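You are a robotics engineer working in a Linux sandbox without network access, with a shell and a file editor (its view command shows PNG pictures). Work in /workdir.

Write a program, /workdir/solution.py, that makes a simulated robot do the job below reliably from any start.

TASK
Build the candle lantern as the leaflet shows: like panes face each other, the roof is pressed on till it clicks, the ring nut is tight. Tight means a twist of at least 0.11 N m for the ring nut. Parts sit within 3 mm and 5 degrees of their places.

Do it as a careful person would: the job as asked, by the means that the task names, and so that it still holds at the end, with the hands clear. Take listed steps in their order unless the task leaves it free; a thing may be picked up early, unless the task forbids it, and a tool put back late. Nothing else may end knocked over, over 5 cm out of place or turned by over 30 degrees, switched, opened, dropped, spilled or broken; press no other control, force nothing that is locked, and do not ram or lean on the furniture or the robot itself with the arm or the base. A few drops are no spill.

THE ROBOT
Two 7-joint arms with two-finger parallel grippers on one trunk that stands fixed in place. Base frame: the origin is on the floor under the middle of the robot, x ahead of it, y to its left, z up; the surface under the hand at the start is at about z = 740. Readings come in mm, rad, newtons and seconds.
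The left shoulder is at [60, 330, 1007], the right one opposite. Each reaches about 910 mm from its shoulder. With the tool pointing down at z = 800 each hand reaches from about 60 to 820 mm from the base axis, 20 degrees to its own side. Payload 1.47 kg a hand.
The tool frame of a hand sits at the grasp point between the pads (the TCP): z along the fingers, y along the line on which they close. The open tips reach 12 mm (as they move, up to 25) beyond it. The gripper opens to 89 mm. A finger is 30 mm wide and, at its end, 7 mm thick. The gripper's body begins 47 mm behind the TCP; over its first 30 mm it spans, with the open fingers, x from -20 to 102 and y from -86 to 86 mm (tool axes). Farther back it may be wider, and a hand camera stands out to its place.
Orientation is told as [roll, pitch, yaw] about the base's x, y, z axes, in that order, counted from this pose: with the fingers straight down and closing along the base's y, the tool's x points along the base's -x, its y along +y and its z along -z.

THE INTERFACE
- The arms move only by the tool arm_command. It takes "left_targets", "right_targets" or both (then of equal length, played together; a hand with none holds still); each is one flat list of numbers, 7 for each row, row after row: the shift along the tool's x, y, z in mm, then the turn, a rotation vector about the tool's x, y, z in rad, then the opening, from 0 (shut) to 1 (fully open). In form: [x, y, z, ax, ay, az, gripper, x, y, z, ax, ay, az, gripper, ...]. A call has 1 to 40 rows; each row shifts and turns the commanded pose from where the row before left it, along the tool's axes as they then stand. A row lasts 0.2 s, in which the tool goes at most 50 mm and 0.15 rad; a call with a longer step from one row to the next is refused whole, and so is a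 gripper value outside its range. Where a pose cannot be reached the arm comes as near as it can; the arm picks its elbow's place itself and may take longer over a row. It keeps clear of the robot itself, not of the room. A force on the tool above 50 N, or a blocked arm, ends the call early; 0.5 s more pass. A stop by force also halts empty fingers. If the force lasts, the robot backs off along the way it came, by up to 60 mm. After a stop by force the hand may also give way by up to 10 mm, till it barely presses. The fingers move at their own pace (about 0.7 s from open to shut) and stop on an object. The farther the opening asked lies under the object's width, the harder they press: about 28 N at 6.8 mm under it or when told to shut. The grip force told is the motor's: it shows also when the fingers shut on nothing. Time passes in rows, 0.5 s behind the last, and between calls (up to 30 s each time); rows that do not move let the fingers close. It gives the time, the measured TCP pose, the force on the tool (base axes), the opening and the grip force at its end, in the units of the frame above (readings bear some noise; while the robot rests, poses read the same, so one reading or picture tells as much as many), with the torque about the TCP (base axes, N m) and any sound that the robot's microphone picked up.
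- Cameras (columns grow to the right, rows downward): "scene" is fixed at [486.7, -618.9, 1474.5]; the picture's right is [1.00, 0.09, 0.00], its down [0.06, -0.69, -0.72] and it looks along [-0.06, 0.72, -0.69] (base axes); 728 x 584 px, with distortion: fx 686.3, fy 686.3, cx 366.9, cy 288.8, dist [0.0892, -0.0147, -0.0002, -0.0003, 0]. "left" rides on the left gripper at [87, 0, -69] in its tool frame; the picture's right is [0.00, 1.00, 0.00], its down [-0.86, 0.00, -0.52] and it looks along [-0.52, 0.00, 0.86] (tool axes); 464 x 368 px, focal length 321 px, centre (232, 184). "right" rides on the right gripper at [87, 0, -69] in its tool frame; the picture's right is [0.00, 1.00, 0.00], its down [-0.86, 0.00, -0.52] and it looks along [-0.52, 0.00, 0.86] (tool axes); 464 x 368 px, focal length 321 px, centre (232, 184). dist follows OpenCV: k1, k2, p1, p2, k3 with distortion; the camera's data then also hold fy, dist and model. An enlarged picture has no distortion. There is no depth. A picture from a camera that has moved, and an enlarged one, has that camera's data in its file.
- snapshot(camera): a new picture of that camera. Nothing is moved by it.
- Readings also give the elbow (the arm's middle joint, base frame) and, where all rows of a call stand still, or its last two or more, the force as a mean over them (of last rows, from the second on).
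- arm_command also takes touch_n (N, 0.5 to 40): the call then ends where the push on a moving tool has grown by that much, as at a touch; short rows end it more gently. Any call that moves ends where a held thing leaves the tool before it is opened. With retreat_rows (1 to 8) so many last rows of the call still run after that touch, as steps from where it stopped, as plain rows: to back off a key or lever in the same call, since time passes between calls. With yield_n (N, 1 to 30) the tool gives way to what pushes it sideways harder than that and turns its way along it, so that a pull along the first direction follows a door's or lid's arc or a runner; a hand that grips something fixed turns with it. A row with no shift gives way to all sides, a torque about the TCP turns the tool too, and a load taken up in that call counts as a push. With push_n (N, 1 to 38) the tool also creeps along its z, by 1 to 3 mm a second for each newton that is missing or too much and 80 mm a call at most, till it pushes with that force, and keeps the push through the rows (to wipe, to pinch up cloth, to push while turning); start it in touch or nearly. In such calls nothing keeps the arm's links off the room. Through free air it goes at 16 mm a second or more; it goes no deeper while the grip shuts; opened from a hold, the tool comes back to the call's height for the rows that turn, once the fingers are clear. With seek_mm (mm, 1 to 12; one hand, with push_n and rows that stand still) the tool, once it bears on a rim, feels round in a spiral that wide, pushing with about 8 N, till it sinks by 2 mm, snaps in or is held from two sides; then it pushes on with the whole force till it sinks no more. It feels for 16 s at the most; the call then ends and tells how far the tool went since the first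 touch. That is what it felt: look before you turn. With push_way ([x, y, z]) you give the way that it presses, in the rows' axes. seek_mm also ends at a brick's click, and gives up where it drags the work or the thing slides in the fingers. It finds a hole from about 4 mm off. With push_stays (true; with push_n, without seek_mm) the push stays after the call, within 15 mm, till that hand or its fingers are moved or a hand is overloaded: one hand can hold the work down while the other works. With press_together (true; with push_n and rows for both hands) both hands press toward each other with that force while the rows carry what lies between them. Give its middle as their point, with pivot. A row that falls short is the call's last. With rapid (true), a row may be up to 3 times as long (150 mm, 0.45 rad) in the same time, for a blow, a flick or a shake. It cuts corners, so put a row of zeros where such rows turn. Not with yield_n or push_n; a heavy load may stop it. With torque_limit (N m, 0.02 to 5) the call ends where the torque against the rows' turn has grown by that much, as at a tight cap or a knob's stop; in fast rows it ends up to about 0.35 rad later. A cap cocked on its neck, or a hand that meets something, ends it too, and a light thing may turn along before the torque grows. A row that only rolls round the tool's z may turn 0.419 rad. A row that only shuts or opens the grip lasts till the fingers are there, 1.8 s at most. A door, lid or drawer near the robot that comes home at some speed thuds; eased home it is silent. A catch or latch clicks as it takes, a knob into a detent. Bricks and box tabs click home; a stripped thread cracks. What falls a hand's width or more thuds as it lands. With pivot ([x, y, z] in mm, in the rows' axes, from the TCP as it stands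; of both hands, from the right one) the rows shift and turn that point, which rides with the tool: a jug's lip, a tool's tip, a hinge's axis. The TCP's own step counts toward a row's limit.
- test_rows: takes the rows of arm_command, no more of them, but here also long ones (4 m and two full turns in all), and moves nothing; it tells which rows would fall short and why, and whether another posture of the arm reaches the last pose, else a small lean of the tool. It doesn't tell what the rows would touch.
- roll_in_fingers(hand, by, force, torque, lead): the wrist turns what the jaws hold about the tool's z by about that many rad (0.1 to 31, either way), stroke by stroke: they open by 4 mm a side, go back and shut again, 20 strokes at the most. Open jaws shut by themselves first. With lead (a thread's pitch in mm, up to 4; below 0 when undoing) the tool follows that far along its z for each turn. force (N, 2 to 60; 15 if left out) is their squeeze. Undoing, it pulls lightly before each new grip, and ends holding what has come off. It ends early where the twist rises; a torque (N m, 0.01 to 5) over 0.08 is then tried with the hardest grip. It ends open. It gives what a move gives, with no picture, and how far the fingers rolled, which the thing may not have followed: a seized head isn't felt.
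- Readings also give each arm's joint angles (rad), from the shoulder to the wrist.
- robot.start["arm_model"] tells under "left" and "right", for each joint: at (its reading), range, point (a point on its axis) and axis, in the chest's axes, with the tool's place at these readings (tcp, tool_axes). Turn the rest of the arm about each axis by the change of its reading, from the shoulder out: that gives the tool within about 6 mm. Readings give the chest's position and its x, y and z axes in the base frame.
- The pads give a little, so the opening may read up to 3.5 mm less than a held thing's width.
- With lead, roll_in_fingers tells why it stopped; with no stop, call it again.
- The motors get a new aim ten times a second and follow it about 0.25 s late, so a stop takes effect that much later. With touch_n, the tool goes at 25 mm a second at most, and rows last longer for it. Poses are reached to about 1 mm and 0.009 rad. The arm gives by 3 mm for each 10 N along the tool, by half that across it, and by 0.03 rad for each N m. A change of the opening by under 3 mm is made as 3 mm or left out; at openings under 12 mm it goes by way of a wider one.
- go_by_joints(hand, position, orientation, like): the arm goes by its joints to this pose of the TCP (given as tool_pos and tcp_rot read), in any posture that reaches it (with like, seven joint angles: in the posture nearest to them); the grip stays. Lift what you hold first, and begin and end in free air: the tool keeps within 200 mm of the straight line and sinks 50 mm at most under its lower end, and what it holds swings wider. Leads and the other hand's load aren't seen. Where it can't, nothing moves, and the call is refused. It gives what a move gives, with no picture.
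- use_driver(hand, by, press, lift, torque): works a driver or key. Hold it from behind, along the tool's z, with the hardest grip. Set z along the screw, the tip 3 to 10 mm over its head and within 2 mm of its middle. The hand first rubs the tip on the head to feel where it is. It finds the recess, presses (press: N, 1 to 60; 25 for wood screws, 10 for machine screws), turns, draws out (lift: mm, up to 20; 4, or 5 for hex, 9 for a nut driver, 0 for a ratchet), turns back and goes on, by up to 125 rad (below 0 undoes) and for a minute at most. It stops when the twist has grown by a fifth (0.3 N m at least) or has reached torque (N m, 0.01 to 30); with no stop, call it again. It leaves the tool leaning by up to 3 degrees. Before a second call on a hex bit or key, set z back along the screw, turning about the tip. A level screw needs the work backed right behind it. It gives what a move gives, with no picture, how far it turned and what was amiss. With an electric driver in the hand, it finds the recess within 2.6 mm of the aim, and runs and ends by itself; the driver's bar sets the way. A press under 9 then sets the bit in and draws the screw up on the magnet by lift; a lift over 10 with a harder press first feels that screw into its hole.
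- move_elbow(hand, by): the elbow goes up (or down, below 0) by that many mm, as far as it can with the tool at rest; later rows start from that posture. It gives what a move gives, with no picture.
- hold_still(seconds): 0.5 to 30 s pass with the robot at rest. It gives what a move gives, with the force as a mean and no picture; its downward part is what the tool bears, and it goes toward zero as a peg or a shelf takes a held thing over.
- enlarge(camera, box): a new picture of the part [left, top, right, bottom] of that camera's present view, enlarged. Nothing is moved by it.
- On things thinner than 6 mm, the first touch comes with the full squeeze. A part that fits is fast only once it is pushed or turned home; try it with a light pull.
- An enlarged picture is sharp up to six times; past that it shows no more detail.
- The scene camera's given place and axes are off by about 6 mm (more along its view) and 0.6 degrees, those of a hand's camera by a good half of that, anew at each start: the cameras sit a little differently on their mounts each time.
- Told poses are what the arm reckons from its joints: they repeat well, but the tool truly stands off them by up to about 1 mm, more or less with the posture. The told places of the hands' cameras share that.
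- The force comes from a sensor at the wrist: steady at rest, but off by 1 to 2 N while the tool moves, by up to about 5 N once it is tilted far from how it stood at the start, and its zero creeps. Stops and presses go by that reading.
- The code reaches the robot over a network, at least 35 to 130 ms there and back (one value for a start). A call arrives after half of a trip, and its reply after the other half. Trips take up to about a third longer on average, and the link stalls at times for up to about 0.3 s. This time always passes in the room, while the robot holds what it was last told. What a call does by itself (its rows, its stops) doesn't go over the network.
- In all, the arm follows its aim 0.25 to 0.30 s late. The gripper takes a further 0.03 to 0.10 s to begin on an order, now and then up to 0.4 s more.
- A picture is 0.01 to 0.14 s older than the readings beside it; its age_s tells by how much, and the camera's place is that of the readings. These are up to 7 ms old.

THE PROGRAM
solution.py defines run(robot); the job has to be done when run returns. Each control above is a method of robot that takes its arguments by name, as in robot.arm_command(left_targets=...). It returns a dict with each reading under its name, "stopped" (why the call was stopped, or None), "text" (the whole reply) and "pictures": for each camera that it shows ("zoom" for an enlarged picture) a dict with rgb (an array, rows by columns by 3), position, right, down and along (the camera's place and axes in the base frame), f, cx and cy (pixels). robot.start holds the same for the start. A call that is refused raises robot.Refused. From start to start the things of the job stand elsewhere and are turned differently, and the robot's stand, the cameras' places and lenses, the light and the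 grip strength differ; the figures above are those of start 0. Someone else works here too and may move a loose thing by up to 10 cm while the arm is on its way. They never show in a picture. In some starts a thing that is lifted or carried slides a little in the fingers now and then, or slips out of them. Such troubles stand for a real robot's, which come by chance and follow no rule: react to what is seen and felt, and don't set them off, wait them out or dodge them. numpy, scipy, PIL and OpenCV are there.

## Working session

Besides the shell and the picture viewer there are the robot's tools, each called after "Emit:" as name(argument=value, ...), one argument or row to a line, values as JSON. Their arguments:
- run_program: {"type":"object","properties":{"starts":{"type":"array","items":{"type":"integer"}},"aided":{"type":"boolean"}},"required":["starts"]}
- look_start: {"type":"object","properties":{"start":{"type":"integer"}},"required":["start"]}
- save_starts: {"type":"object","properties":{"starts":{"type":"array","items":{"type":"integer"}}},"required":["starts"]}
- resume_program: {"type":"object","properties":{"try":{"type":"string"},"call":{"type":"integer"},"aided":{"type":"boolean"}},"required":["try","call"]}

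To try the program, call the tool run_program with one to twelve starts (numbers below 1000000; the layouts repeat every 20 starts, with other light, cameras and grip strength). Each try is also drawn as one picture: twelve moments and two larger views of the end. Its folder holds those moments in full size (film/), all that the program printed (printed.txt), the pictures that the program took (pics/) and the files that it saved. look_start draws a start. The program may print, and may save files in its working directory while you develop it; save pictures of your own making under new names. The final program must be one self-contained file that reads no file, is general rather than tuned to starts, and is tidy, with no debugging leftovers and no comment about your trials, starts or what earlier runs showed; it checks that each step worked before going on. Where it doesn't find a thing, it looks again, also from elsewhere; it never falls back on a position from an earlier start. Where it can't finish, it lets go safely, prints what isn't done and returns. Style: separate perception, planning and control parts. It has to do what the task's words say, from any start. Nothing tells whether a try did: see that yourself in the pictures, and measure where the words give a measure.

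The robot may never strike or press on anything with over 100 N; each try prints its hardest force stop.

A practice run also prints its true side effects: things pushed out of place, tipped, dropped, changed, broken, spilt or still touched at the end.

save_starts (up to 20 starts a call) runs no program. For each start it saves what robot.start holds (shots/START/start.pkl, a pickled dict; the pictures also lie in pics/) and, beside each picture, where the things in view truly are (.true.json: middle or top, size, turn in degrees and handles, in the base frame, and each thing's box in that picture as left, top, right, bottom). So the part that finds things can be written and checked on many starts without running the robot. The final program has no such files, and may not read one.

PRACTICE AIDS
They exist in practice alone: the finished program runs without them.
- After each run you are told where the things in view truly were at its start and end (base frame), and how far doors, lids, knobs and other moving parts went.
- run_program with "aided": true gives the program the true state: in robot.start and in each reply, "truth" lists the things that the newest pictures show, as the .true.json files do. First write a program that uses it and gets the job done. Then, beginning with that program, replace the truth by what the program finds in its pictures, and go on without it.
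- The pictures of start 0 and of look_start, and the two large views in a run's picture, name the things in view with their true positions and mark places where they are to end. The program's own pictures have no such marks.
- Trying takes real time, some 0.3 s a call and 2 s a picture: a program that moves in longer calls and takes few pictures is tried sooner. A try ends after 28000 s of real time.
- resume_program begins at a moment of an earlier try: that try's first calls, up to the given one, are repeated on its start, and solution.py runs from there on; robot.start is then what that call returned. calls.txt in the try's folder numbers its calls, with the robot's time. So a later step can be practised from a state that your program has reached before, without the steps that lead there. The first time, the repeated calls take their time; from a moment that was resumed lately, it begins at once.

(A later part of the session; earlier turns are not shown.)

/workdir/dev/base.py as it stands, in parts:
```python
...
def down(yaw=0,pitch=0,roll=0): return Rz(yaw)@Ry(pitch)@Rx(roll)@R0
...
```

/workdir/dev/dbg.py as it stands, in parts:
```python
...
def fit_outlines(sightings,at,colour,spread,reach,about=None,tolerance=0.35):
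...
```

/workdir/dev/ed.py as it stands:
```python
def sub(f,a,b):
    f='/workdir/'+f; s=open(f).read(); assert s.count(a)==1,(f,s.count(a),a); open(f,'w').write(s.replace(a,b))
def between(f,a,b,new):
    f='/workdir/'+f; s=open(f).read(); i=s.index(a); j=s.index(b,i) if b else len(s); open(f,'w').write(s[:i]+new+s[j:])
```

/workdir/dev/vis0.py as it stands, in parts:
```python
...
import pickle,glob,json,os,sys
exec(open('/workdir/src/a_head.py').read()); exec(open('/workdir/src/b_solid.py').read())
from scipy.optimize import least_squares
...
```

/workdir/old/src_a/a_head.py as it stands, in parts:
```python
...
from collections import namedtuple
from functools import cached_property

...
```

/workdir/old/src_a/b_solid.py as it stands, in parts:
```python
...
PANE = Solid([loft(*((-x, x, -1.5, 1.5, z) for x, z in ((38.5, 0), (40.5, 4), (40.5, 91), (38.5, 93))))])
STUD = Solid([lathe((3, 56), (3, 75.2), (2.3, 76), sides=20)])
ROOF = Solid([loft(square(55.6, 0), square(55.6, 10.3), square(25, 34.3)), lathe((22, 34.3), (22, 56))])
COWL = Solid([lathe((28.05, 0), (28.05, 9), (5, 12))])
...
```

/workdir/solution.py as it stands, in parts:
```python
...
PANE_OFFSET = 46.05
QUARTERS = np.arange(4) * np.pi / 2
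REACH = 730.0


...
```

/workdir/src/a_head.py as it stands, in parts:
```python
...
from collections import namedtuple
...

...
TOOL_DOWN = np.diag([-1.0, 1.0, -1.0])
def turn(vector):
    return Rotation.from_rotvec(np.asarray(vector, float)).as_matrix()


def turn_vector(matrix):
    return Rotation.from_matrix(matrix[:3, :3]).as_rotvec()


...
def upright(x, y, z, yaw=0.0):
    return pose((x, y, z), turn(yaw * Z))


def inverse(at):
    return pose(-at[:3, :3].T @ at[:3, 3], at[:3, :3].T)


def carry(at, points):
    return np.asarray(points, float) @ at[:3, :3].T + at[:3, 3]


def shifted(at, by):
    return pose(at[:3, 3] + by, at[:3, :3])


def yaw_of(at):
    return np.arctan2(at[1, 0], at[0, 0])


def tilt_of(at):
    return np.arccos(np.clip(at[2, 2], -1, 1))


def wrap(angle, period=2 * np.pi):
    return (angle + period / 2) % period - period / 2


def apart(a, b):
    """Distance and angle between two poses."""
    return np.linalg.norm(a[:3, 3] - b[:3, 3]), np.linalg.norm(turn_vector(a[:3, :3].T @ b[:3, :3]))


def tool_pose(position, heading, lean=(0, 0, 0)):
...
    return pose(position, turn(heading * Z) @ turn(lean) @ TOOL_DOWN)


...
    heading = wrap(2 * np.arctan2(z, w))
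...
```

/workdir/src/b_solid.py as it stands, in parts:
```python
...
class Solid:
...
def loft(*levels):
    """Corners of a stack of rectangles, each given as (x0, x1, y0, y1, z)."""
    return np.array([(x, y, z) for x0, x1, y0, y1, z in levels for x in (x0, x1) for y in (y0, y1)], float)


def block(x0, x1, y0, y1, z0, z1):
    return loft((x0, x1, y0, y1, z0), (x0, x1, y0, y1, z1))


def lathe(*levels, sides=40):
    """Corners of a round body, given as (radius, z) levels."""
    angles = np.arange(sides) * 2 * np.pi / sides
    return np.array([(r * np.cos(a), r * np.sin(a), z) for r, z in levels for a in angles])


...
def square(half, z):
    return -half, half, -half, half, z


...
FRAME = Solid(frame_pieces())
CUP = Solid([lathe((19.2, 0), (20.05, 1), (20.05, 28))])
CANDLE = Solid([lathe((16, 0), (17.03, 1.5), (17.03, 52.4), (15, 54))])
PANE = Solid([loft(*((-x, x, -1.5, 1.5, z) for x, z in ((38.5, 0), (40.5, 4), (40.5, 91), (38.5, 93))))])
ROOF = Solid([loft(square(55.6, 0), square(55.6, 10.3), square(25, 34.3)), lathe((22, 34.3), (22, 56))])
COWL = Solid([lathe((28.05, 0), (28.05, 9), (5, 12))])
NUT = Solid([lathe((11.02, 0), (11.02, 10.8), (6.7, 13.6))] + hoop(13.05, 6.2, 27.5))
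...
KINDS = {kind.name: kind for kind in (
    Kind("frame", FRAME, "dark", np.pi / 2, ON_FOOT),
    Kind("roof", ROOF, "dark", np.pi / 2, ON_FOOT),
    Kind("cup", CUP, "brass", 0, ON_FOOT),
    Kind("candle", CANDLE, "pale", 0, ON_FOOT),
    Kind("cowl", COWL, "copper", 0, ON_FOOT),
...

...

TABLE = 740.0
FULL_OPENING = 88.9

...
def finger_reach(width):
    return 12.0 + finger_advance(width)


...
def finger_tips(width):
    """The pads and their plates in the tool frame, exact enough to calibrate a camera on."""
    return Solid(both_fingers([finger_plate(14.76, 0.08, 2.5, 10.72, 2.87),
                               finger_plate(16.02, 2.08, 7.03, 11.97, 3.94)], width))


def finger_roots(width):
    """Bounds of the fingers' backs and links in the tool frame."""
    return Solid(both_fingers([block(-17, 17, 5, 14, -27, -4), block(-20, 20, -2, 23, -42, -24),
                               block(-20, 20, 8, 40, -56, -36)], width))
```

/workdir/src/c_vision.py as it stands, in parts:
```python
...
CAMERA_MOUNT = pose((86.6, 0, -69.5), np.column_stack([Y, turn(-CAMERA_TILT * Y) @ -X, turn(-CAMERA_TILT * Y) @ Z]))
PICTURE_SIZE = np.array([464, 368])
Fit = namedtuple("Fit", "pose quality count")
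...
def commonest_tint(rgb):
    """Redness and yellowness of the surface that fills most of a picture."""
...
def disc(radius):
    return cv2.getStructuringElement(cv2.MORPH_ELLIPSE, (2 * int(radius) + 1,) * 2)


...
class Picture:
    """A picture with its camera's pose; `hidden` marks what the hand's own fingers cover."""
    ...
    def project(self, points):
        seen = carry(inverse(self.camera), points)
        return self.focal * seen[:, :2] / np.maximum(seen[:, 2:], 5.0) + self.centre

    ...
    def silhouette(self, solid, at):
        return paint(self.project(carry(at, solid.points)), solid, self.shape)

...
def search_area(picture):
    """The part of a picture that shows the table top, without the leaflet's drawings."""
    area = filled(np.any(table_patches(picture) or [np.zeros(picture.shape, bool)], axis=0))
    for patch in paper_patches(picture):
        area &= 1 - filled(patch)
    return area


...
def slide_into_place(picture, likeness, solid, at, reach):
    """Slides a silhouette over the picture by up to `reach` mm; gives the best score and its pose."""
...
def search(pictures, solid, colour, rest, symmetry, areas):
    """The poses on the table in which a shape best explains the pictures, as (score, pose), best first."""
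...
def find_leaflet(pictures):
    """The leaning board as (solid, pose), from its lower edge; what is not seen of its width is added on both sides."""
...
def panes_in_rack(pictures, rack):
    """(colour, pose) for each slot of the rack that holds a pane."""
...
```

```bash
cd /workdir && mkdir -p old && cp -r src old/src_a && cat > src/d_bench.py <<'EOF'
# ======================================================================================
# Perception: the hands' cameras, and what is known to stand where
# ======================================================================================

GOOD_FIT = 0.55


class Eye:
    """The camera on one hand."""

    def __init__(self, link, arm):
        self.link, self.arm = link, arm
        self.lens = link.robot.start["pictures"][arm.hand]
        self.mount, self.tint = CAMERA_MOUNT, None

    def shoot(self, box=None):
        if box is None:
            return self.link.call("snapshot", camera=self.arm.hand)["pictures"][self.arm.hand]
        return self.link.call("enlarge", camera=self.arm.hand, box=[int(edge) for edge in box])["pictures"]["zoom"]

    def look(self, box=None):
        shot = self.shoot(box)
        left, _, right = np.linalg.svd(np.column_stack([shot["right"], shot["down"], shot["along"]]))
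        tool = pose(self.arm.read("tool_pos"), left @ right @ CAMERA_MOUNT[:3, :3].T)
        if self.tint is None:
            self.tint = commonest_tint(shot["rgb"].astype(np.float32))
        return Picture(shot, tool, self.mount, self.arm.width, self.tint)

    def look_at(self, solid, at, margin):
        """An enlarged picture of a shape with `margin` mm round it."""
        seen = carry(inverse(self.arm.measured() @ self.mount), carry(at, solid.points))
        scales = self.lens["f"] / np.maximum(seen[:, 2:], 20.0)
        pixels = seen[:, :2] * scales + (self.lens["cx"], self.lens["cy"])
        low = np.clip((pixels - margin * scales).min(0), 0, PICTURE_SIZE)
        high = np.clip((pixels + margin * scales).max(0), 0, PICTURE_SIZE)
        size = PICTURE_SIZE * np.clip(((high - low) / PICTURE_SIZE).max(), 1 / 6, 1)
        corner = np.clip((low + high - size) / 2, 0, PICTURE_SIZE - size)
        return self.look(None if size[0] > 420 else [*corner, *(corner + size)])


class Thing:
    def __init__(self, kind, at):
        self.kind, self.pose = kind, at

    @property
    def body(self):
        return self.kind.solid, self.pose

    @property
    def middle(self):
        return carry(self.pose, self.kind.solid.middle)

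    @property
    def lying(self):
        return tilt_of(self.pose) > 0.8


class Bench:
    """The frame with the parts built into it, the loose parts, the rack and the leaflet."""

    def __init__(self):
        self.frame = self.rack = self.leaflet = None
        self.loose = []
        self.built = []
        self.table = np.zeros((0, 2))

    def wanted(self):
        """Names of the parts still to be built in."""
        return ORDER[len(self.built):]

    def lantern(self):
        """The frame and its parts as (solid, pose) pairs."""
        if self.frame is None:
            return []
        return [self.frame.body] + [(kind.solid, self.frame.pose @ seat) for kind, seat in self.built]

    def shell(self):
        """The lantern's dark outer shape as it now is."""
        roof = [carry(seat, piece) for kind, seat in self.built if kind.solid is ROOF for piece in ROOF.pieces]
        return Solid(FRAME.pieces + roof + [loft(square(47, 12), square(47, 104))]) if roof else FRAME

    def surroundings(self, *without):
        """All but the lantern, as (solid, pose) pairs."""
        things = [thing for thing in self.loose + [self.rack] if thing and thing not in without]
        return [thing.body for thing in things] + ([self.leaflet] if self.leaflet else [])

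    def bodies(self, *without):
        return self.lantern() + self.surroundings(*without)

    def loose_ones(self, name):
        return [thing for thing in self.loose if thing.kind.name == name]


def cover(picture, bodies):
    """What the fingers and the given (solid, pose) pairs take up in a picture."""
    mask = np.zeros(picture.shape, np.uint8)
    for solid, at in bodies:
        mask |= picture.silhouette(solid, at)
    return picture.hidden | cv2.dilate(mask, disc(1 + picture.focal / 200))


def in_front_of(picture, body, bodies):
    """Those of the bodies that stand nearer to the camera than the given one."""
    def distance(solid, at):
        return np.linalg.norm((carry(at, solid.middle) - picture.camera[:3, 3])[:2])
    return [other for other in bodies if distance(*other) < distance(*body)]


def find_things(pictures, kinds, known):
    """The best places for the kinds such that no two share a place, nor one of the `known` bodies'."""
    areas = [search_area(picture) for picture in pictures]

    def overlap(a, b):
        return any(solid.distance(carry(inverse(at) @ other_at, [other.middle]))[0] < 3
                   for (solid, at), (other, other_at) in ((a, b), (b, a)))

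    choices = []
    for kind in kinds:
        candidates = []
        for score, at in search(pictures, kind.solid, kind.colour, kind.rest, kind.symmetry, areas):
            taken = known + [thing.body for _, thing in candidates]
            if score > 0.3 and len(candidates) < 3 and not any(overlap((kind.solid, at), body) for body in taken):
                candidates.append((score, Thing(kind, at)))
        choices.append(candidates + [(0.0, None)])
    things = [thing for candidates in choices for _, thing in candidates if thing]
    clashes = {pair for pair in itertools.combinations(things, 2) if overlap(pair[0].body, pair[1].body)}
    best = max((choice for choice in itertools.product(*choices)
                if clashes.isdisjoint(itertools.combinations([thing for _, thing in choice], 2))),
               key=lambda choice: sum(score for score, _ in choice))
    return {thing.kind.name: thing for _, thing in best if thing}


def lantern_in_place(pictures, bench):
    """Whether wide pictures show the lantern where it was last measured."""
    sightings = [(picture, bench.shell(), picture.hidden) for picture in pictures]
    fit = fit_outlines(sightings, bench.frame.pose, "dark", (3, 3, 1, 0, 0, 0.05), 4.0, tolerance=1.5)
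    return fit.quality > 0.5 and apart(fit.pose, bench.frame.pose)[0] < 6


def read_bench(pictures, bench):
    """Finds everything anew in wide pictures of the table. Tells whether nothing is missing."""
    wanted = bench.wanted()
    kinds = [KINDS[name] for name in ["rack"] + wanted if KINDS[name].solid is not PANE]
    standing = bench.frame is not None and lantern_in_place(pictures, bench)
    found = find_things(pictures, kinds + ([] if standing else [KINDS["frame"]._replace(solid=bench.shell())]),
                        bench.lantern() if standing else [])
    frame, bench.rack = found.pop("frame", None), found.pop("rack", None)
    if frame:
        turned = 0.0 if bench.frame is None else yaw_of(bench.frame.pose) - yaw_of(frame.pose)
        bench.frame = Thing(KINDS["frame"], frame.pose @ upright(0, 0, 0, turned - wrap(turned, np.pi / 2)))
    panes = panes_in_rack(pictures, bench.rack.pose) if bench.rack else []
    bench.loose = list(found.values()) + [Thing(KINDS[f"{colour} pane"], at) for colour, at in panes]
    bench.leaflet = bench.leaflet or find_leaflet(pictures)
    things = [thing for thing in bench.loose + [bench.frame, bench.rack] if thing]
    bench.table = np.vstack([bench.table] + [carry(thing.pose, thing.kind.solid.points)[:, :2] for thing in things])
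    return bool((standing or frame) and bench.rack) and sorted(thing.kind.name for thing in bench.loose) == sorted(wanted)


def measure_thing(eye, thing, others):
    """Fits a part in a close picture of the place where it is expected."""
    solid, colour = thing.kind.solid, thing.kind.colour
    picture = eye.look_at(solid, thing.pose, 14)
    score, at = slide_into_place(picture, picture.likeness(colour), solid, thing.pose, 9)
    if score < 0.25:
        return Fit(thing.pose, 0.0, 0)
    in_slot = [(Solid([block(-44, 44, -4, 4, -2, 20)]), at)] if solid is PANE and not thing.lying else []
    hidden = cover(picture, in_front_of(picture, thing.body, others) + in_slot)
    spread = (5, 5, 0.7, 0, 0, 0.15 if thing.kind.symmetry or thing.lying else 0)
    return fit_outlines([(picture, solid, hidden)], at, colour, spread, 3.0, about=pose(carry(at, solid.middle)))


def pane_drop(picture, kind, at):
    """How far a pane seen edge-on reaches below its expected lower end."""
    drops = np.arange(-8, 26, 0.5)
    heights = np.arange(-40, 20, 0.5)
    spots = picture.project(carry(at, [(40.0, 0, z) for z in heights])).astype(np.float32)
    likeness = cv2.remap(picture.likeness(kind.colour).astype(np.float32), spots[None, :, 0], spots[None, :, 1], cv2.INTER_LINEAR)[0]
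    return max(drops, key=lambda drop: np.mean((likeness - 0.5) * np.sign(heights + drop - 3) * (np.abs(heights + drop - 3) < 14)))


def measure_in_hand(eye, kind, in_hand):
    """Fits a held part, which may have slid or turned between the pads. The pose is in the tool frame."""
    picture = eye.look_at(kind.solid, eye.arm.measured() @ in_hand, 14)
    sightings = [(picture, kind.solid, picture.hidden)]

    def fit(slide, twist, spread):
        start = picture.tool @ pose(slide, turn(twist)) @ in_hand
        return fit_outlines(sightings, start, kind.colour, spread, 3.0, about=picture.tool)

    if kind.solid is PANE:
        best = fit(pane_drop(picture, kind, picture.tool @ in_hand) * Z, (0, 0, 0), (0.2, 0.1, 3, 0, 0.002, 0))
    else:
        spread = (1, 0.1, 3, 0, 0.02, 0.05 if kind.solid is ROOF else 0)
        best = fit((0, 0, 0), (0, 0, 0), spread)
        if best.quality < 0.75:
            others = [fit(down * Z, tilt * Y, spread) for down in (0, 5, 10) for tilt in (-0.07, 0, 0.07)]
            best = max([best] + others, key=lambda fit: fit.quality)
    return best._replace(pose=inverse(picture.tool) @ best.pose)


def measure_lantern(eye, bench, held, reach):
    """Fits the outline of the frame, and of the roof once that is on, past the `held` bodies."""
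    frame, solid = bench.frame.pose, bench.shell()
    picture = eye.look_at(solid, frame, 10 + reach)
    parts = [(kind.solid, frame @ seat) for kind, seat in bench.built if kind.solid not in (PANE, ROOF)]
    hidden = cover(picture, held + parts + in_front_of(picture, bench.frame.body, bench.surroundings()))
    return fit_outlines([(picture, solid, hidden)], frame, "dark", (reach, reach, 0.7, 0, 0, reach / 50), reach)


def measure_stud(eye, bench):
    """Places the lantern by the roof's stud, seen from nearly straight above, where its height hardly matters."""
    kind, seat = bench.built[-1]
    frame = bench.frame.pose
    stud = Solid([lathe((3, 156 if kind.solid is ROOF else 168), (3, 175.2), (2.3, 176), sides=20)])
    picture = eye.look_at(stud, frame, 12 if kind.solid is ROOF else 30)
    if kind.solid is ROOF:
        _, frame = slide_into_place(picture, picture.likeness("brass"), stud, frame, 9)
        return fit_outlines([(picture, stud, picture.hidden)], frame, "brass", (3, 3, 0, 0, 0, 0), 1.5)
    _, cowl = slide_into_place(picture, picture.likeness(kind.colour), COWL, frame @ seat, 9)
    rough = fit_outlines([(picture, COWL, picture.hidden)], cowl, kind.colour, (3, 3, 0, 0, 0, 0), 3.0)
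    fine = fit_outlines([(picture, stud, picture.hidden)], rough.pose @ inverse(seat), "brass", (0.5, 0.5, 0, 0, 0, 0), 1.0)
    return rough._replace(pose=fine.pose if fine.quality > GOOD_FIT else rough.pose @ inverse(seat))


EOF
cat > src/e_plan.py <<'EOF'
# ======================================================================================
# Planning: grasps, seats, clearance and routes
# ======================================================================================

# Width between the pads, opening on approach, height of the finger tips above the part's lowest point,
# and for a lying part the point on its axis over which the hand stands.
Grasp = namedtuple("Grasp", "width opening tips along", defaults=[0.0])
GRASPS = {CUP: Grasp(40.1, 58.0, 13.0), CANDLE: Grasp(34.0, 52.0, 32.0), PANE: Grasp(3.0, 24.0, 67.0),
          ROOF: Grasp(44.0, 64.0, 37.0), COWL: Grasp(56.1, 72.0, 1.8), NUT: Grasp(6.2, 30.0, 20.0)}
SIDE_GRASPS = {NUT: Grasp(22.0, 38.0, 2.0, -4.0)}

# Heights of a part's foot in the frame: when it is home, and where it may first meet something on its way in.
Seat = namedtuple("Seat", "home mouth")
SEATS = {CUP: Seat(6.5, 11.8), CANDLE: Seat(9.0, 34.5), PANE: Seat(11.8, 108.0),
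         ROOF: Seat(100.0, 108.0), COWL: Seat(156.0, 176.0), NUT: Seat(168.0, 176.0)}
PANE_OFFSET = 46.05
QUARTERS = np.arange(4) * np.pi / 2

Plan = namedtuple("Plan", "thing picker grasp builder seat")


def hover_height(kind):
    """Height of a carried part's foot when it arrives over the frame."""
    return max(SEATS[kind.solid].mouth, 108.0) + 25.0


def cloud(points, spacing=9.0):
    """Points all over the box that holds the given ones."""
    low, high = points.min(0), points.max(0)
    grid = np.array(list(itertools.product(*(np.linspace(a, b, 2 + int((b - a) / spacing)) for a, b in zip(low, high)))))
    return grid[np.any((grid == low) | (grid == high), axis=1)]


@cache
def hand_cloud(opening):
    """Points all over the gripper and its camera, in the tool frame."""
    fingers = finger_tips(opening).pieces + finger_roots(opening).pieces
    body = [cloud(block(68, 103, -16, 16, -95, -46)), cloud(block(20, 72, -16, 16, -100, -60), 14),
            cloud(block(-20, 20, -opening / 2 - 42, opening / 2 + 42, -77, -47), 14),
            cloud(block(-38, 38, -55, 55, -170, -77), 14), cloud(block(-55, 55, -55, 55, -280, -170), 28)]
    return np.vstack(body + [cloud(piece) for piece in fingers])


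def clearance(points, bodies):
    """The least distance between the points and the (solid, pose) pairs."""
    least = 100.0
    for solid, at in bodies:
        local = carry(inverse(at), points)
        near = np.all((local > solid.points.min(0) - least) & (local < solid.points.max(0) + least), axis=1)
        if near.any():
            least = max(min(least, solid.distance(local[near]).min()), 0.0)
    return least


def grasp_for(thing):
    return (SIDE_GRASPS if thing.lying else GRASPS)[thing.kind.solid]


def grasps_of(thing):
    """The tool poses in which a part can be taken from above."""
    grasp, axis = grasp_for(thing), thing.pose[:3, 2]
    height = carry(thing.pose, thing.kind.solid.points)[:, 2].min() + grasp.tips + finger_reach(grasp.width)
    x, y, _ = thing.pose[:3, 3] + grasp.along * axis
    if thing.lying:
        return [tool_pose((x, y, height), np.arctan2(-axis[1], -axis[0]))]
    return [tool_pose((x, y, height), heading)
            for heading in yaw_of(thing.pose) + np.arange(0, 2 * np.pi, thing.kind.symmetry or np.pi / 12)]


def pose_in_hand(kind):
    """Where an upright part sits in the tool frame when it was taken as planned."""
    grasp = GRASPS[kind.solid]
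    return inverse(tool_pose((grasp.tips + finger_reach(grasp.width)) * Z, 0.0))


def between_pads(kind, in_hand):
    """A part's pose in the tool frame once the pads have closed on it, centred and, if upright, counted from the usual yaw."""
    axes = in_hand[:3, :3]
    if axes[2, 2] < -0.7:
        yaw = yaw_of(inverse(pose_in_hand(kind)) @ in_hand)
        axes = pose_in_hand(kind)[:3, :3] @ turn((wrap(yaw, np.pi / 2) if kind.solid is ROOF else 0.0) * Z)
    return pose(in_hand[:3, 3] * (1, 0, 1), axes)


def seats_of(kind, bench, arm):
    """The poses in the frame in which a part may end; the nut's leaves the wrist all its room for screwing."""
    home = SEATS[kind.solid].home
    if kind.solid is NUT:
        heading = arm.bearing(bench.frame.pose) + arm.side * 2.65 + 2.35
        return [upright(0, 0, home, heading - yaw_of(bench.frame.pose))]
    if kind.solid is not PANE:
        return [upright(0, 0, home, yaw) for yaw in QUARTERS]
    sides = [turn(yaw * Z) @ Y * PANE_OFFSET for yaw in QUARTERS]
    panes = [(other, seat[:2, 3]) for other, seat in bench.built if other.solid is PANE]

    def free(side):
        """Like panes face each other, unlike ones are neighbours."""
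        gaps = [(other is kind, np.linalg.norm(side[:2] - place)) for other, place in panes]
        return all(gap > 80 if alike else 40 < gap < 80 for alike, gap in gaps)

    return [upright(side[0], side[1], home, yaw + flip) for side, yaw in zip(sides, QUARTERS) if free(side)
            for flip in (0, np.pi)]


def merit(arm, tool, rise, opening, bodies):
    """Room round the hand counts most, then an easy posture. The pose has to be in reach from `rise` mm above."""
    stretch, wound = arm.stretch(shifted(tool, rise * Z)), arm.wrist_turn(tool)
    if stretch > arm.REACH or not -0.1 < wound < 5.4:
        return -np.inf
    room = clearance(carry(tool, hand_cloud(opening)), bodies)
    return min(room, 8) * 4 + min(room, 22) - 2.0 * abs(wound - 0.9) - stretch / 60 - max(stretch - 660, 0) / 6


def ranked(arm, tools, rise, opening, bodies):
    """(merit, index) of the best tool poses that may be in reach."""
    merits = [(merit(arm, tool, rise, opening, bodies), index) for index, tool in enumerate(tools)]
    return sorted((entry for entry in merits if np.isfinite(entry[0])), reverse=True)[:3]


def plans_for(arms, bench, thing, instead_of=None):
    """(merit, plan) for the ways to build a part in, best first. A lying part changes hands to get upright."""
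    kind, plans = thing.kind, []
    rise = hover_height(kind) - SEATS[kind.solid].home
    for picker, other in (arms, arms[::-1]):
        builder = other if thing.lying else picker
        seats = seats_of(kind, bench, builder)
        places = [bench.frame.pose @ seat @ inverse(pose_in_hand(kind)) for seat in seats]
        picks = ranked(picker, grasps_of(thing), LOOK_HEIGHT, grasp_for(thing).opening, bench.bodies(thing, instead_of))
        places = ranked(builder, places, rise, GRASPS[kind.solid].opening, bench.surroundings(thing, instead_of))
        plans += [(first + second, Plan(thing, picker, pick, builder, seats[place]))
                  for (first, pick), (second, place) in itertools.product(picks, places)]
    return sorted(plans, key=lambda entry: -entry[0])


def free_spot(arms, bench, thing):
    """The middle of a bare patch of table, well within both arms' reach, that has room for a part and a hand."""
    hull = ConvexHull(bench.table).equations
    radius = np.linalg.norm(np.ptp(carry(thing.pose, thing.kind.solid.points)[:, :2], axis=0)) / 2
    spots = [np.array((x, y, TABLE + 10)) for x in range(240, 660, 20) for y in range(-300, 301, 20)
             if (hull @ (x, y, 1)).max() < -radius]

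    def worth(spot):
        room = clearance(spot[None], bench.bodies(thing)) - radius
        return min(room, 15) * 10 + min(room, 50) - max(arm.stretch(pose(spot)) for arm in arms) / 5

    return max(spots, key=worth, default=thing.middle)


def plan_relay(arms, bench, thing):
    """(arm, grasp, new pose) to move a part that cannot be built in from where it is, or None."""
    spot, options = free_spot(arms, bench, thing), []
    for yaw in np.arange(8) * np.pi / 4:
        move = upright(spot[0], spot[1], 0, yaw) @ pose(-thing.middle * (1, 1, 0))
        onward = plans_for(arms, bench, Thing(thing.kind, move @ thing.pose), instead_of=thing)
        for arm in arms if onward else []:
            tools, opening = grasps_of(thing), grasp_for(thing).opening
            for first, pick in ranked(arm, tools, LOOK_HEIGHT, opening, bench.bodies(thing)):
                second = merit(arm, move @ tools[pick], LOOK_HEIGHT, opening, bench.bodies(thing))
                options.append((first + second + onward[0][0], (arm, pick, move @ thing.pose)))
    return max((entry for entry in options if np.isfinite(entry[0])), key=lambda entry: entry[0], default=(0, None))[1]


def meeting_pose(giver):
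    """Where a hand holds out a lying part, its top pointing up and toward the other hand."""
    return tool_pose((400, 0, 990), giver.side * np.pi / 2, (0, 0.916, 0))


def taking_over(kind, at):
    """The tool pose that takes a held-out part upright, with the camera on the robot's side."""
    return min((at @ upright(0, 0, 0, flip) @ inverse(pose_in_hand(kind)) for flip in (0, np.pi)), key=lambda tool: tool[0, 0])


def route(arm, goal, opening, bodies):
    """Waypoints up, across and down to the goal, no higher than the things below call for."""
    start = arm.aim
    cargo = [carry(arm.hold.in_hand, cloud(arm.hold.kind.solid.points))] if arm.hold else []
    points = np.vstack([hand_cloud(opening)] + cargo)
    level = arm.trace([shifted(goal, (start[2, 3] - goal[2, 3]) * Z)], 25.0, 0.25)

    def room(height):
        return min(clearance(carry(shifted(at, (height - at[2, 3]) * Z), points), bodies) for at in [start] + level)

    heights = np.arange(goal[2, 3], max(goal[2, 3], 1100) + 1, 10.0)
    height = next((height for height in heights if room(height) > 18), None) or max(heights, key=room)
    return [shifted(start, max(height - start[2, 3], 0) * Z), shifted(goal, (height - goal[2, 3]) * Z), goal]


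EOF
cat > src/f_arm.py <<'EOF'
# ======================================================================================
# Control: the arms
# ======================================================================================

class Setback(Exception):
    """A step did not work out; the message says what was seen or felt."""


class Link:
    """The line to the robot; keeps the newest readings and the sounds heard."""

    def __init__(self, robot):
        self.robot = robot
        self.reading = robot.start
        self.sounds = []

    def call(self, control, **arguments):
        try:
            reply = getattr(self.robot, control)(**arguments)
        except self.robot.Refused as refusal:
            raise Setback(f"the robot refused {control}: {refusal}") from refusal
        if "left_tool_pos" in reply:
            self.reading = reply
        self.sounds += [reply["heard"]] if reply.get("heard") else []
        return reply


class Hold:
    """A part in a hand: its pose in the tool frame, and the pose it was taken from."""

    def __init__(self, arm, kind, in_hand, origin):
        self.arm, self.kind, self.in_hand, self.origin = arm, kind, between_pads(kind, in_hand), origin

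    @property
    def pose(self):
        return self.arm.measured() @ self.in_hand

    def tool_for(self, at):
        return at @ inverse(self.in_hand)

    def measure(self):
        fit = measure_in_hand(self.arm.eye, self.kind, self.in_hand)
        if fit.quality > 0.4:
            self.in_hand = fit.pose


class Arm:
    """Moves one hand through poses. The robot's rows are relative, so the commanded pose is kept here."""
    REACH = 728.0
    STIFFNESS = np.array([4.0, 4.0, 2.2])

    def __init__(self, link, hand):
        self.link, self.hand = link, hand
        self.side = 1 if hand == "left" else -1
        self.shoulder = np.add(link.reading["chest position"], link.reading["arm_model"][hand]["point"][0])
        self.aim = self.measured()
        self.heading = heading_and_lean(self.aim)[0]
        self.opening = FULL_OPENING
        self.hold = None
        self.eye = Eye(link, self)
        self.tare()

    # ---- readings

    def read(self, name):
        return self.link.reading[f"{self.hand}_{name}"]

    def measured(self):
        return pose(self.read("tool_pos"), Rotation.from_euler("xyz", self.read("tcp_rot")).as_matrix() @ TOOL_DOWN)

    @property
    def width(self):
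        return self.read("grip_width")

    def tare(self):
        self.unloaded = np.r_[self.read("contact_force"), self.read("ft_torque")]

    def load(self):
        """Force and torque on the tool beyond those in free air."""
        return np.r_[self.read("contact_force"), self.read("ft_torque")] - self.unloaded

    # ---- what the arm can do

    def bearing(self, at):
        offset = at[:3, 3] - self.shoulder
        return np.arctan2(offset[1], offset[0])

    def stretch(self, tool):
        """Distance from the shoulder to the wrist of a hand that points down."""
        return np.linalg.norm(tool[:3, 3] + 300 * Z - self.shoulder)

    def wrist_turn(self, tool):
        """How far the wrist is wound up from its stop at this pose, roughly."""
        return 2.7 + wrap(self.side * (heading_and_lean(tool)[0] - self.bearing(tool)) - 2.7)

    def trace(self, goals, step, swing):
        """Poses along straight moves through the goals, turning the way round that spares the wrist its stop."""
        poses, heading = [self.aim], self.heading
        for goal in goals:
            start, lean = poses[-1][:3, 3], heading_and_lean(poses[-1])[1]
            way, leaning = goal[:3, 3] - start, heading_and_lean(goal)[1] - lean
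            turning = self.bearing(goal) + self.side * self.wrist_turn(goal) - heading
            if abs(wrap(turning)) < 0.3 and np.linalg.norm(way[:2]) < 100:
                turning = wrap(turning)
            count = int(np.ceil(max(np.linalg.norm(way) / step, (abs(turning) + np.linalg.norm(leaning)) / swing, 1e-3)))
            poses += [tool_pose(start + share * way, heading + share * turning, lean + share * leaning)
                      for share in np.arange(1, count + 1) / count]
            heading += turning
        return poses[1:]

    def rows(self, poses):
        changes = [inverse(before) @ after for before, after in zip([self.aim] + poses, poses)]
        return {f"{self.hand}_targets": [float(value) for change in changes for value in
                                         (*change[:3, 3], *turn_vector(change), min(1.0, self.opening / FULL_OPENING))]}

    def can_follow(self, *goals):
        reply = self.link.call("test_rows", **self.rows(self.trace(goals, 250.0, 0.8)[:40]))
        return not any("fall short" in key for key in reply)

    # ---- moving

    def retarget(self, aim):
        self.aim = aim
        self.heading += wrap(heading_and_lean(aim)[0] - self.heading)

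    def play(self, poses, **options):
        """Goes through poses, one a row. Returns why that ended early, or None."""
        for first in range(0, len(poses), 40):
            rows = poses[first:first + 40]
            reply = self.link.call("arm_command", **self.rows(rows), **options)
            reason = reply["stopped"] or ("the arm fell short" if "short by" in reply["text"] else None)
            if reason:
                here = self.measured()
                rows = rows[:1 + int(np.argmin([sum(np.multiply(apart(row, here), (1, 50))) for row in rows]))] + [here]
            for row in rows:
                self.retarget(row)
            if reason and "left the tool" in reason:
                lost, self.hold = self.hold, None
                raise Setback(f"the {lost.kind.name if lost else 'part'} slipped out of the {self.hand} hand")
            if reason:
                return reason
        return None

    def move(self, *goals, step=45.0, swing=0.14, opening=None):
        """Moves through free air."""
        if opening is not None:
            self.opening = opening
        reason = self.play(self.trace(goals, step, swing) + [goals[-1]])
        if reason:
            raise Setback(f"the {self.hand} hand was stopped on its way ({reason})")
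        self.tare()
        distance, angle = apart(self.aim, self.measured())
        if distance > 1.5 or angle > 0.015:
            self.retarget(self.measured())

    def pinpoint(self, goal, point, tolerance):
        """Brings a point of the tool over its place in the goal.

        The arm steps by whole millimetres from where it stands, so it comes in anew till it happens to end close.
        """
        self.move(goal, step=20.0)
        for attempt in range(5):
            error = carry(self.measured(), point) - carry(goal, point)
            if np.linalg.norm(error[:2]) < tolerance + 0.06 * attempt:
                break
            self.retarget(shifted(self.aim, 0.5 * error))
            self.move(shifted(goal, turn(2.4 * attempt * Z) @ (4.5, 0, 3.5)), goal)

    def feel(self, goal, force, step):
        """Moves toward a pose till the push has grown by `force`. Tells whether something was met."""
        start, way = self.aim, goal[:3, 3] - self.aim[:3, 3]
        reason = self.play(self.trace([goal], step, 0.05), touch_n=force)
        if reason and "row's line" in reason:
            self.retarget(shifted(start, way * (way @ (self.aim - start)[:3, 3]) / (way @ way + 1e-9)))
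        return reason is not None

    def press(self, force, until=lambda: False):
        """Bears down, a little more at a time, till the push is `force` or `until` holds."""
        for _ in range(25):
            missing = force - self.load()[2]
            if missing < 0.5 or until():
                break
            deeper = shifted(self.aim, -np.clip(missing / self.STIFFNESS[2], 1.0, 3.0) * Z)
            self.play(self.trace([deeper], 1.5, 0.05) + [deeper])

    def relax(self):
        """Gives way till the hand bears on nothing."""
        for _ in range(5):
            if np.linalg.norm(self.load()[:3]) < 2.5:
                break
            easier = shifted(self.aim, self.load()[:3] / self.STIFFNESS)
            self.play(self.trace([easier], 5.0, 0.05) + [easier])
        self.retarget(self.measured())

    def seek(self, force):
        """Feels round in a spiral for the hole or peg that the held part has missed."""
        self.play([self.aim] * 5, push_n=force, seek_mm=5.0)
        self.retarget(self.measured())
        self.relax()

    def spin(self, angle, axis, swing, pitch=0.0, **options):
        """Turns clockwise about the vertical through `axis`, sinking by `pitch` mm a turn. Tells whether it was stopped."""
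        angles = np.linspace(0, angle, 1 + int(np.ceil(abs(angle) / swing)))[1:]
        poses = [upright(axis[0], axis[1], -pitch * a / (2 * np.pi), -a) @ pose((-axis[0], -axis[1], 0)) @ self.aim for a in angles]
        return self.play(poses + poses[-1:], **options) is not None

    def grip(self, opening):
        self.opening = opening
        self.play([self.aim] * 2)

    def take_posture(self, goal, joints):
        """Goes to a nearby pose by the joints, so that elbow and wrist stand about as given."""
        orientation = Rotation.from_matrix(goal[:3, :3] @ TOOL_DOWN).as_euler("xyz")
        self.link.call("go_by_joints", hand=self.hand, position=goal[:3, 3].tolist(), orientation=orientation.tolist(), like=joints)
        self.aim = self.measured()
        self.heading = self.bearing(self.aim) + self.side * self.wrist_turn(self.aim)


EOF
python3 - <<'EOF'
exec(open('/workdir/dev/ed.py').read())
sub('src/a_head.py',"from functools import cached_property","from functools import cache, cached_property")
sub('src/a_head.py','''    return np.linalg.norm(a[:3, 3] - b[:3, 3]), np.linalg.norm(turn_vector(a[:3, :3].T @ b[:3, :3]))
''','''    return np.linalg.norm(a[:3, 3] - b[:3, 3]), np.linalg.norm(turn_vector(a[:3, :3].T @ b[:3, :3]))


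def tool_pose(position, heading, lean=(0, 0, 0)):
    """A hand leant from straight down and turned about the vertical; at heading 0 its camera is on the robot's side."""
    return pose(position, turn(heading * Z) @ turn(lean) @ TOOL_DOWN)


def heading_and_lean(tool):
    _, _, z, w = Rotation.from_matrix(tool[:3, :3] @ TOOL_DOWN).as_quat()
    heading = wrap(2 * np.arctan2(z, w))
    return heading, turn_vector(turn(-heading * Z) @ tool[:3, :3] @ TOOL_DOWN)
''')
sub('src/b_solid.py','''TABLE = 740.0
''','''ORDER = ["cup", "candle", "orange pane", "orange pane", "green pane", "green pane", "roof", "cowl", "nut"]

TABLE = 740.0
''')
sub('src/b_solid.py','''STUD = Solid([lathe((3, 56), (3, 75.2), (2.3, 76), sides=20)])
''','')
sub('src/e_plan.py',"QUARTERS = np.arange(4) * np.pi / 2\n","QUARTERS = np.arange(4) * np.pi / 2\nLOOK_HEIGHT = 80.0\n")
EOF
grep -n "STUD" src/*.py
```

```text
(no output)
```

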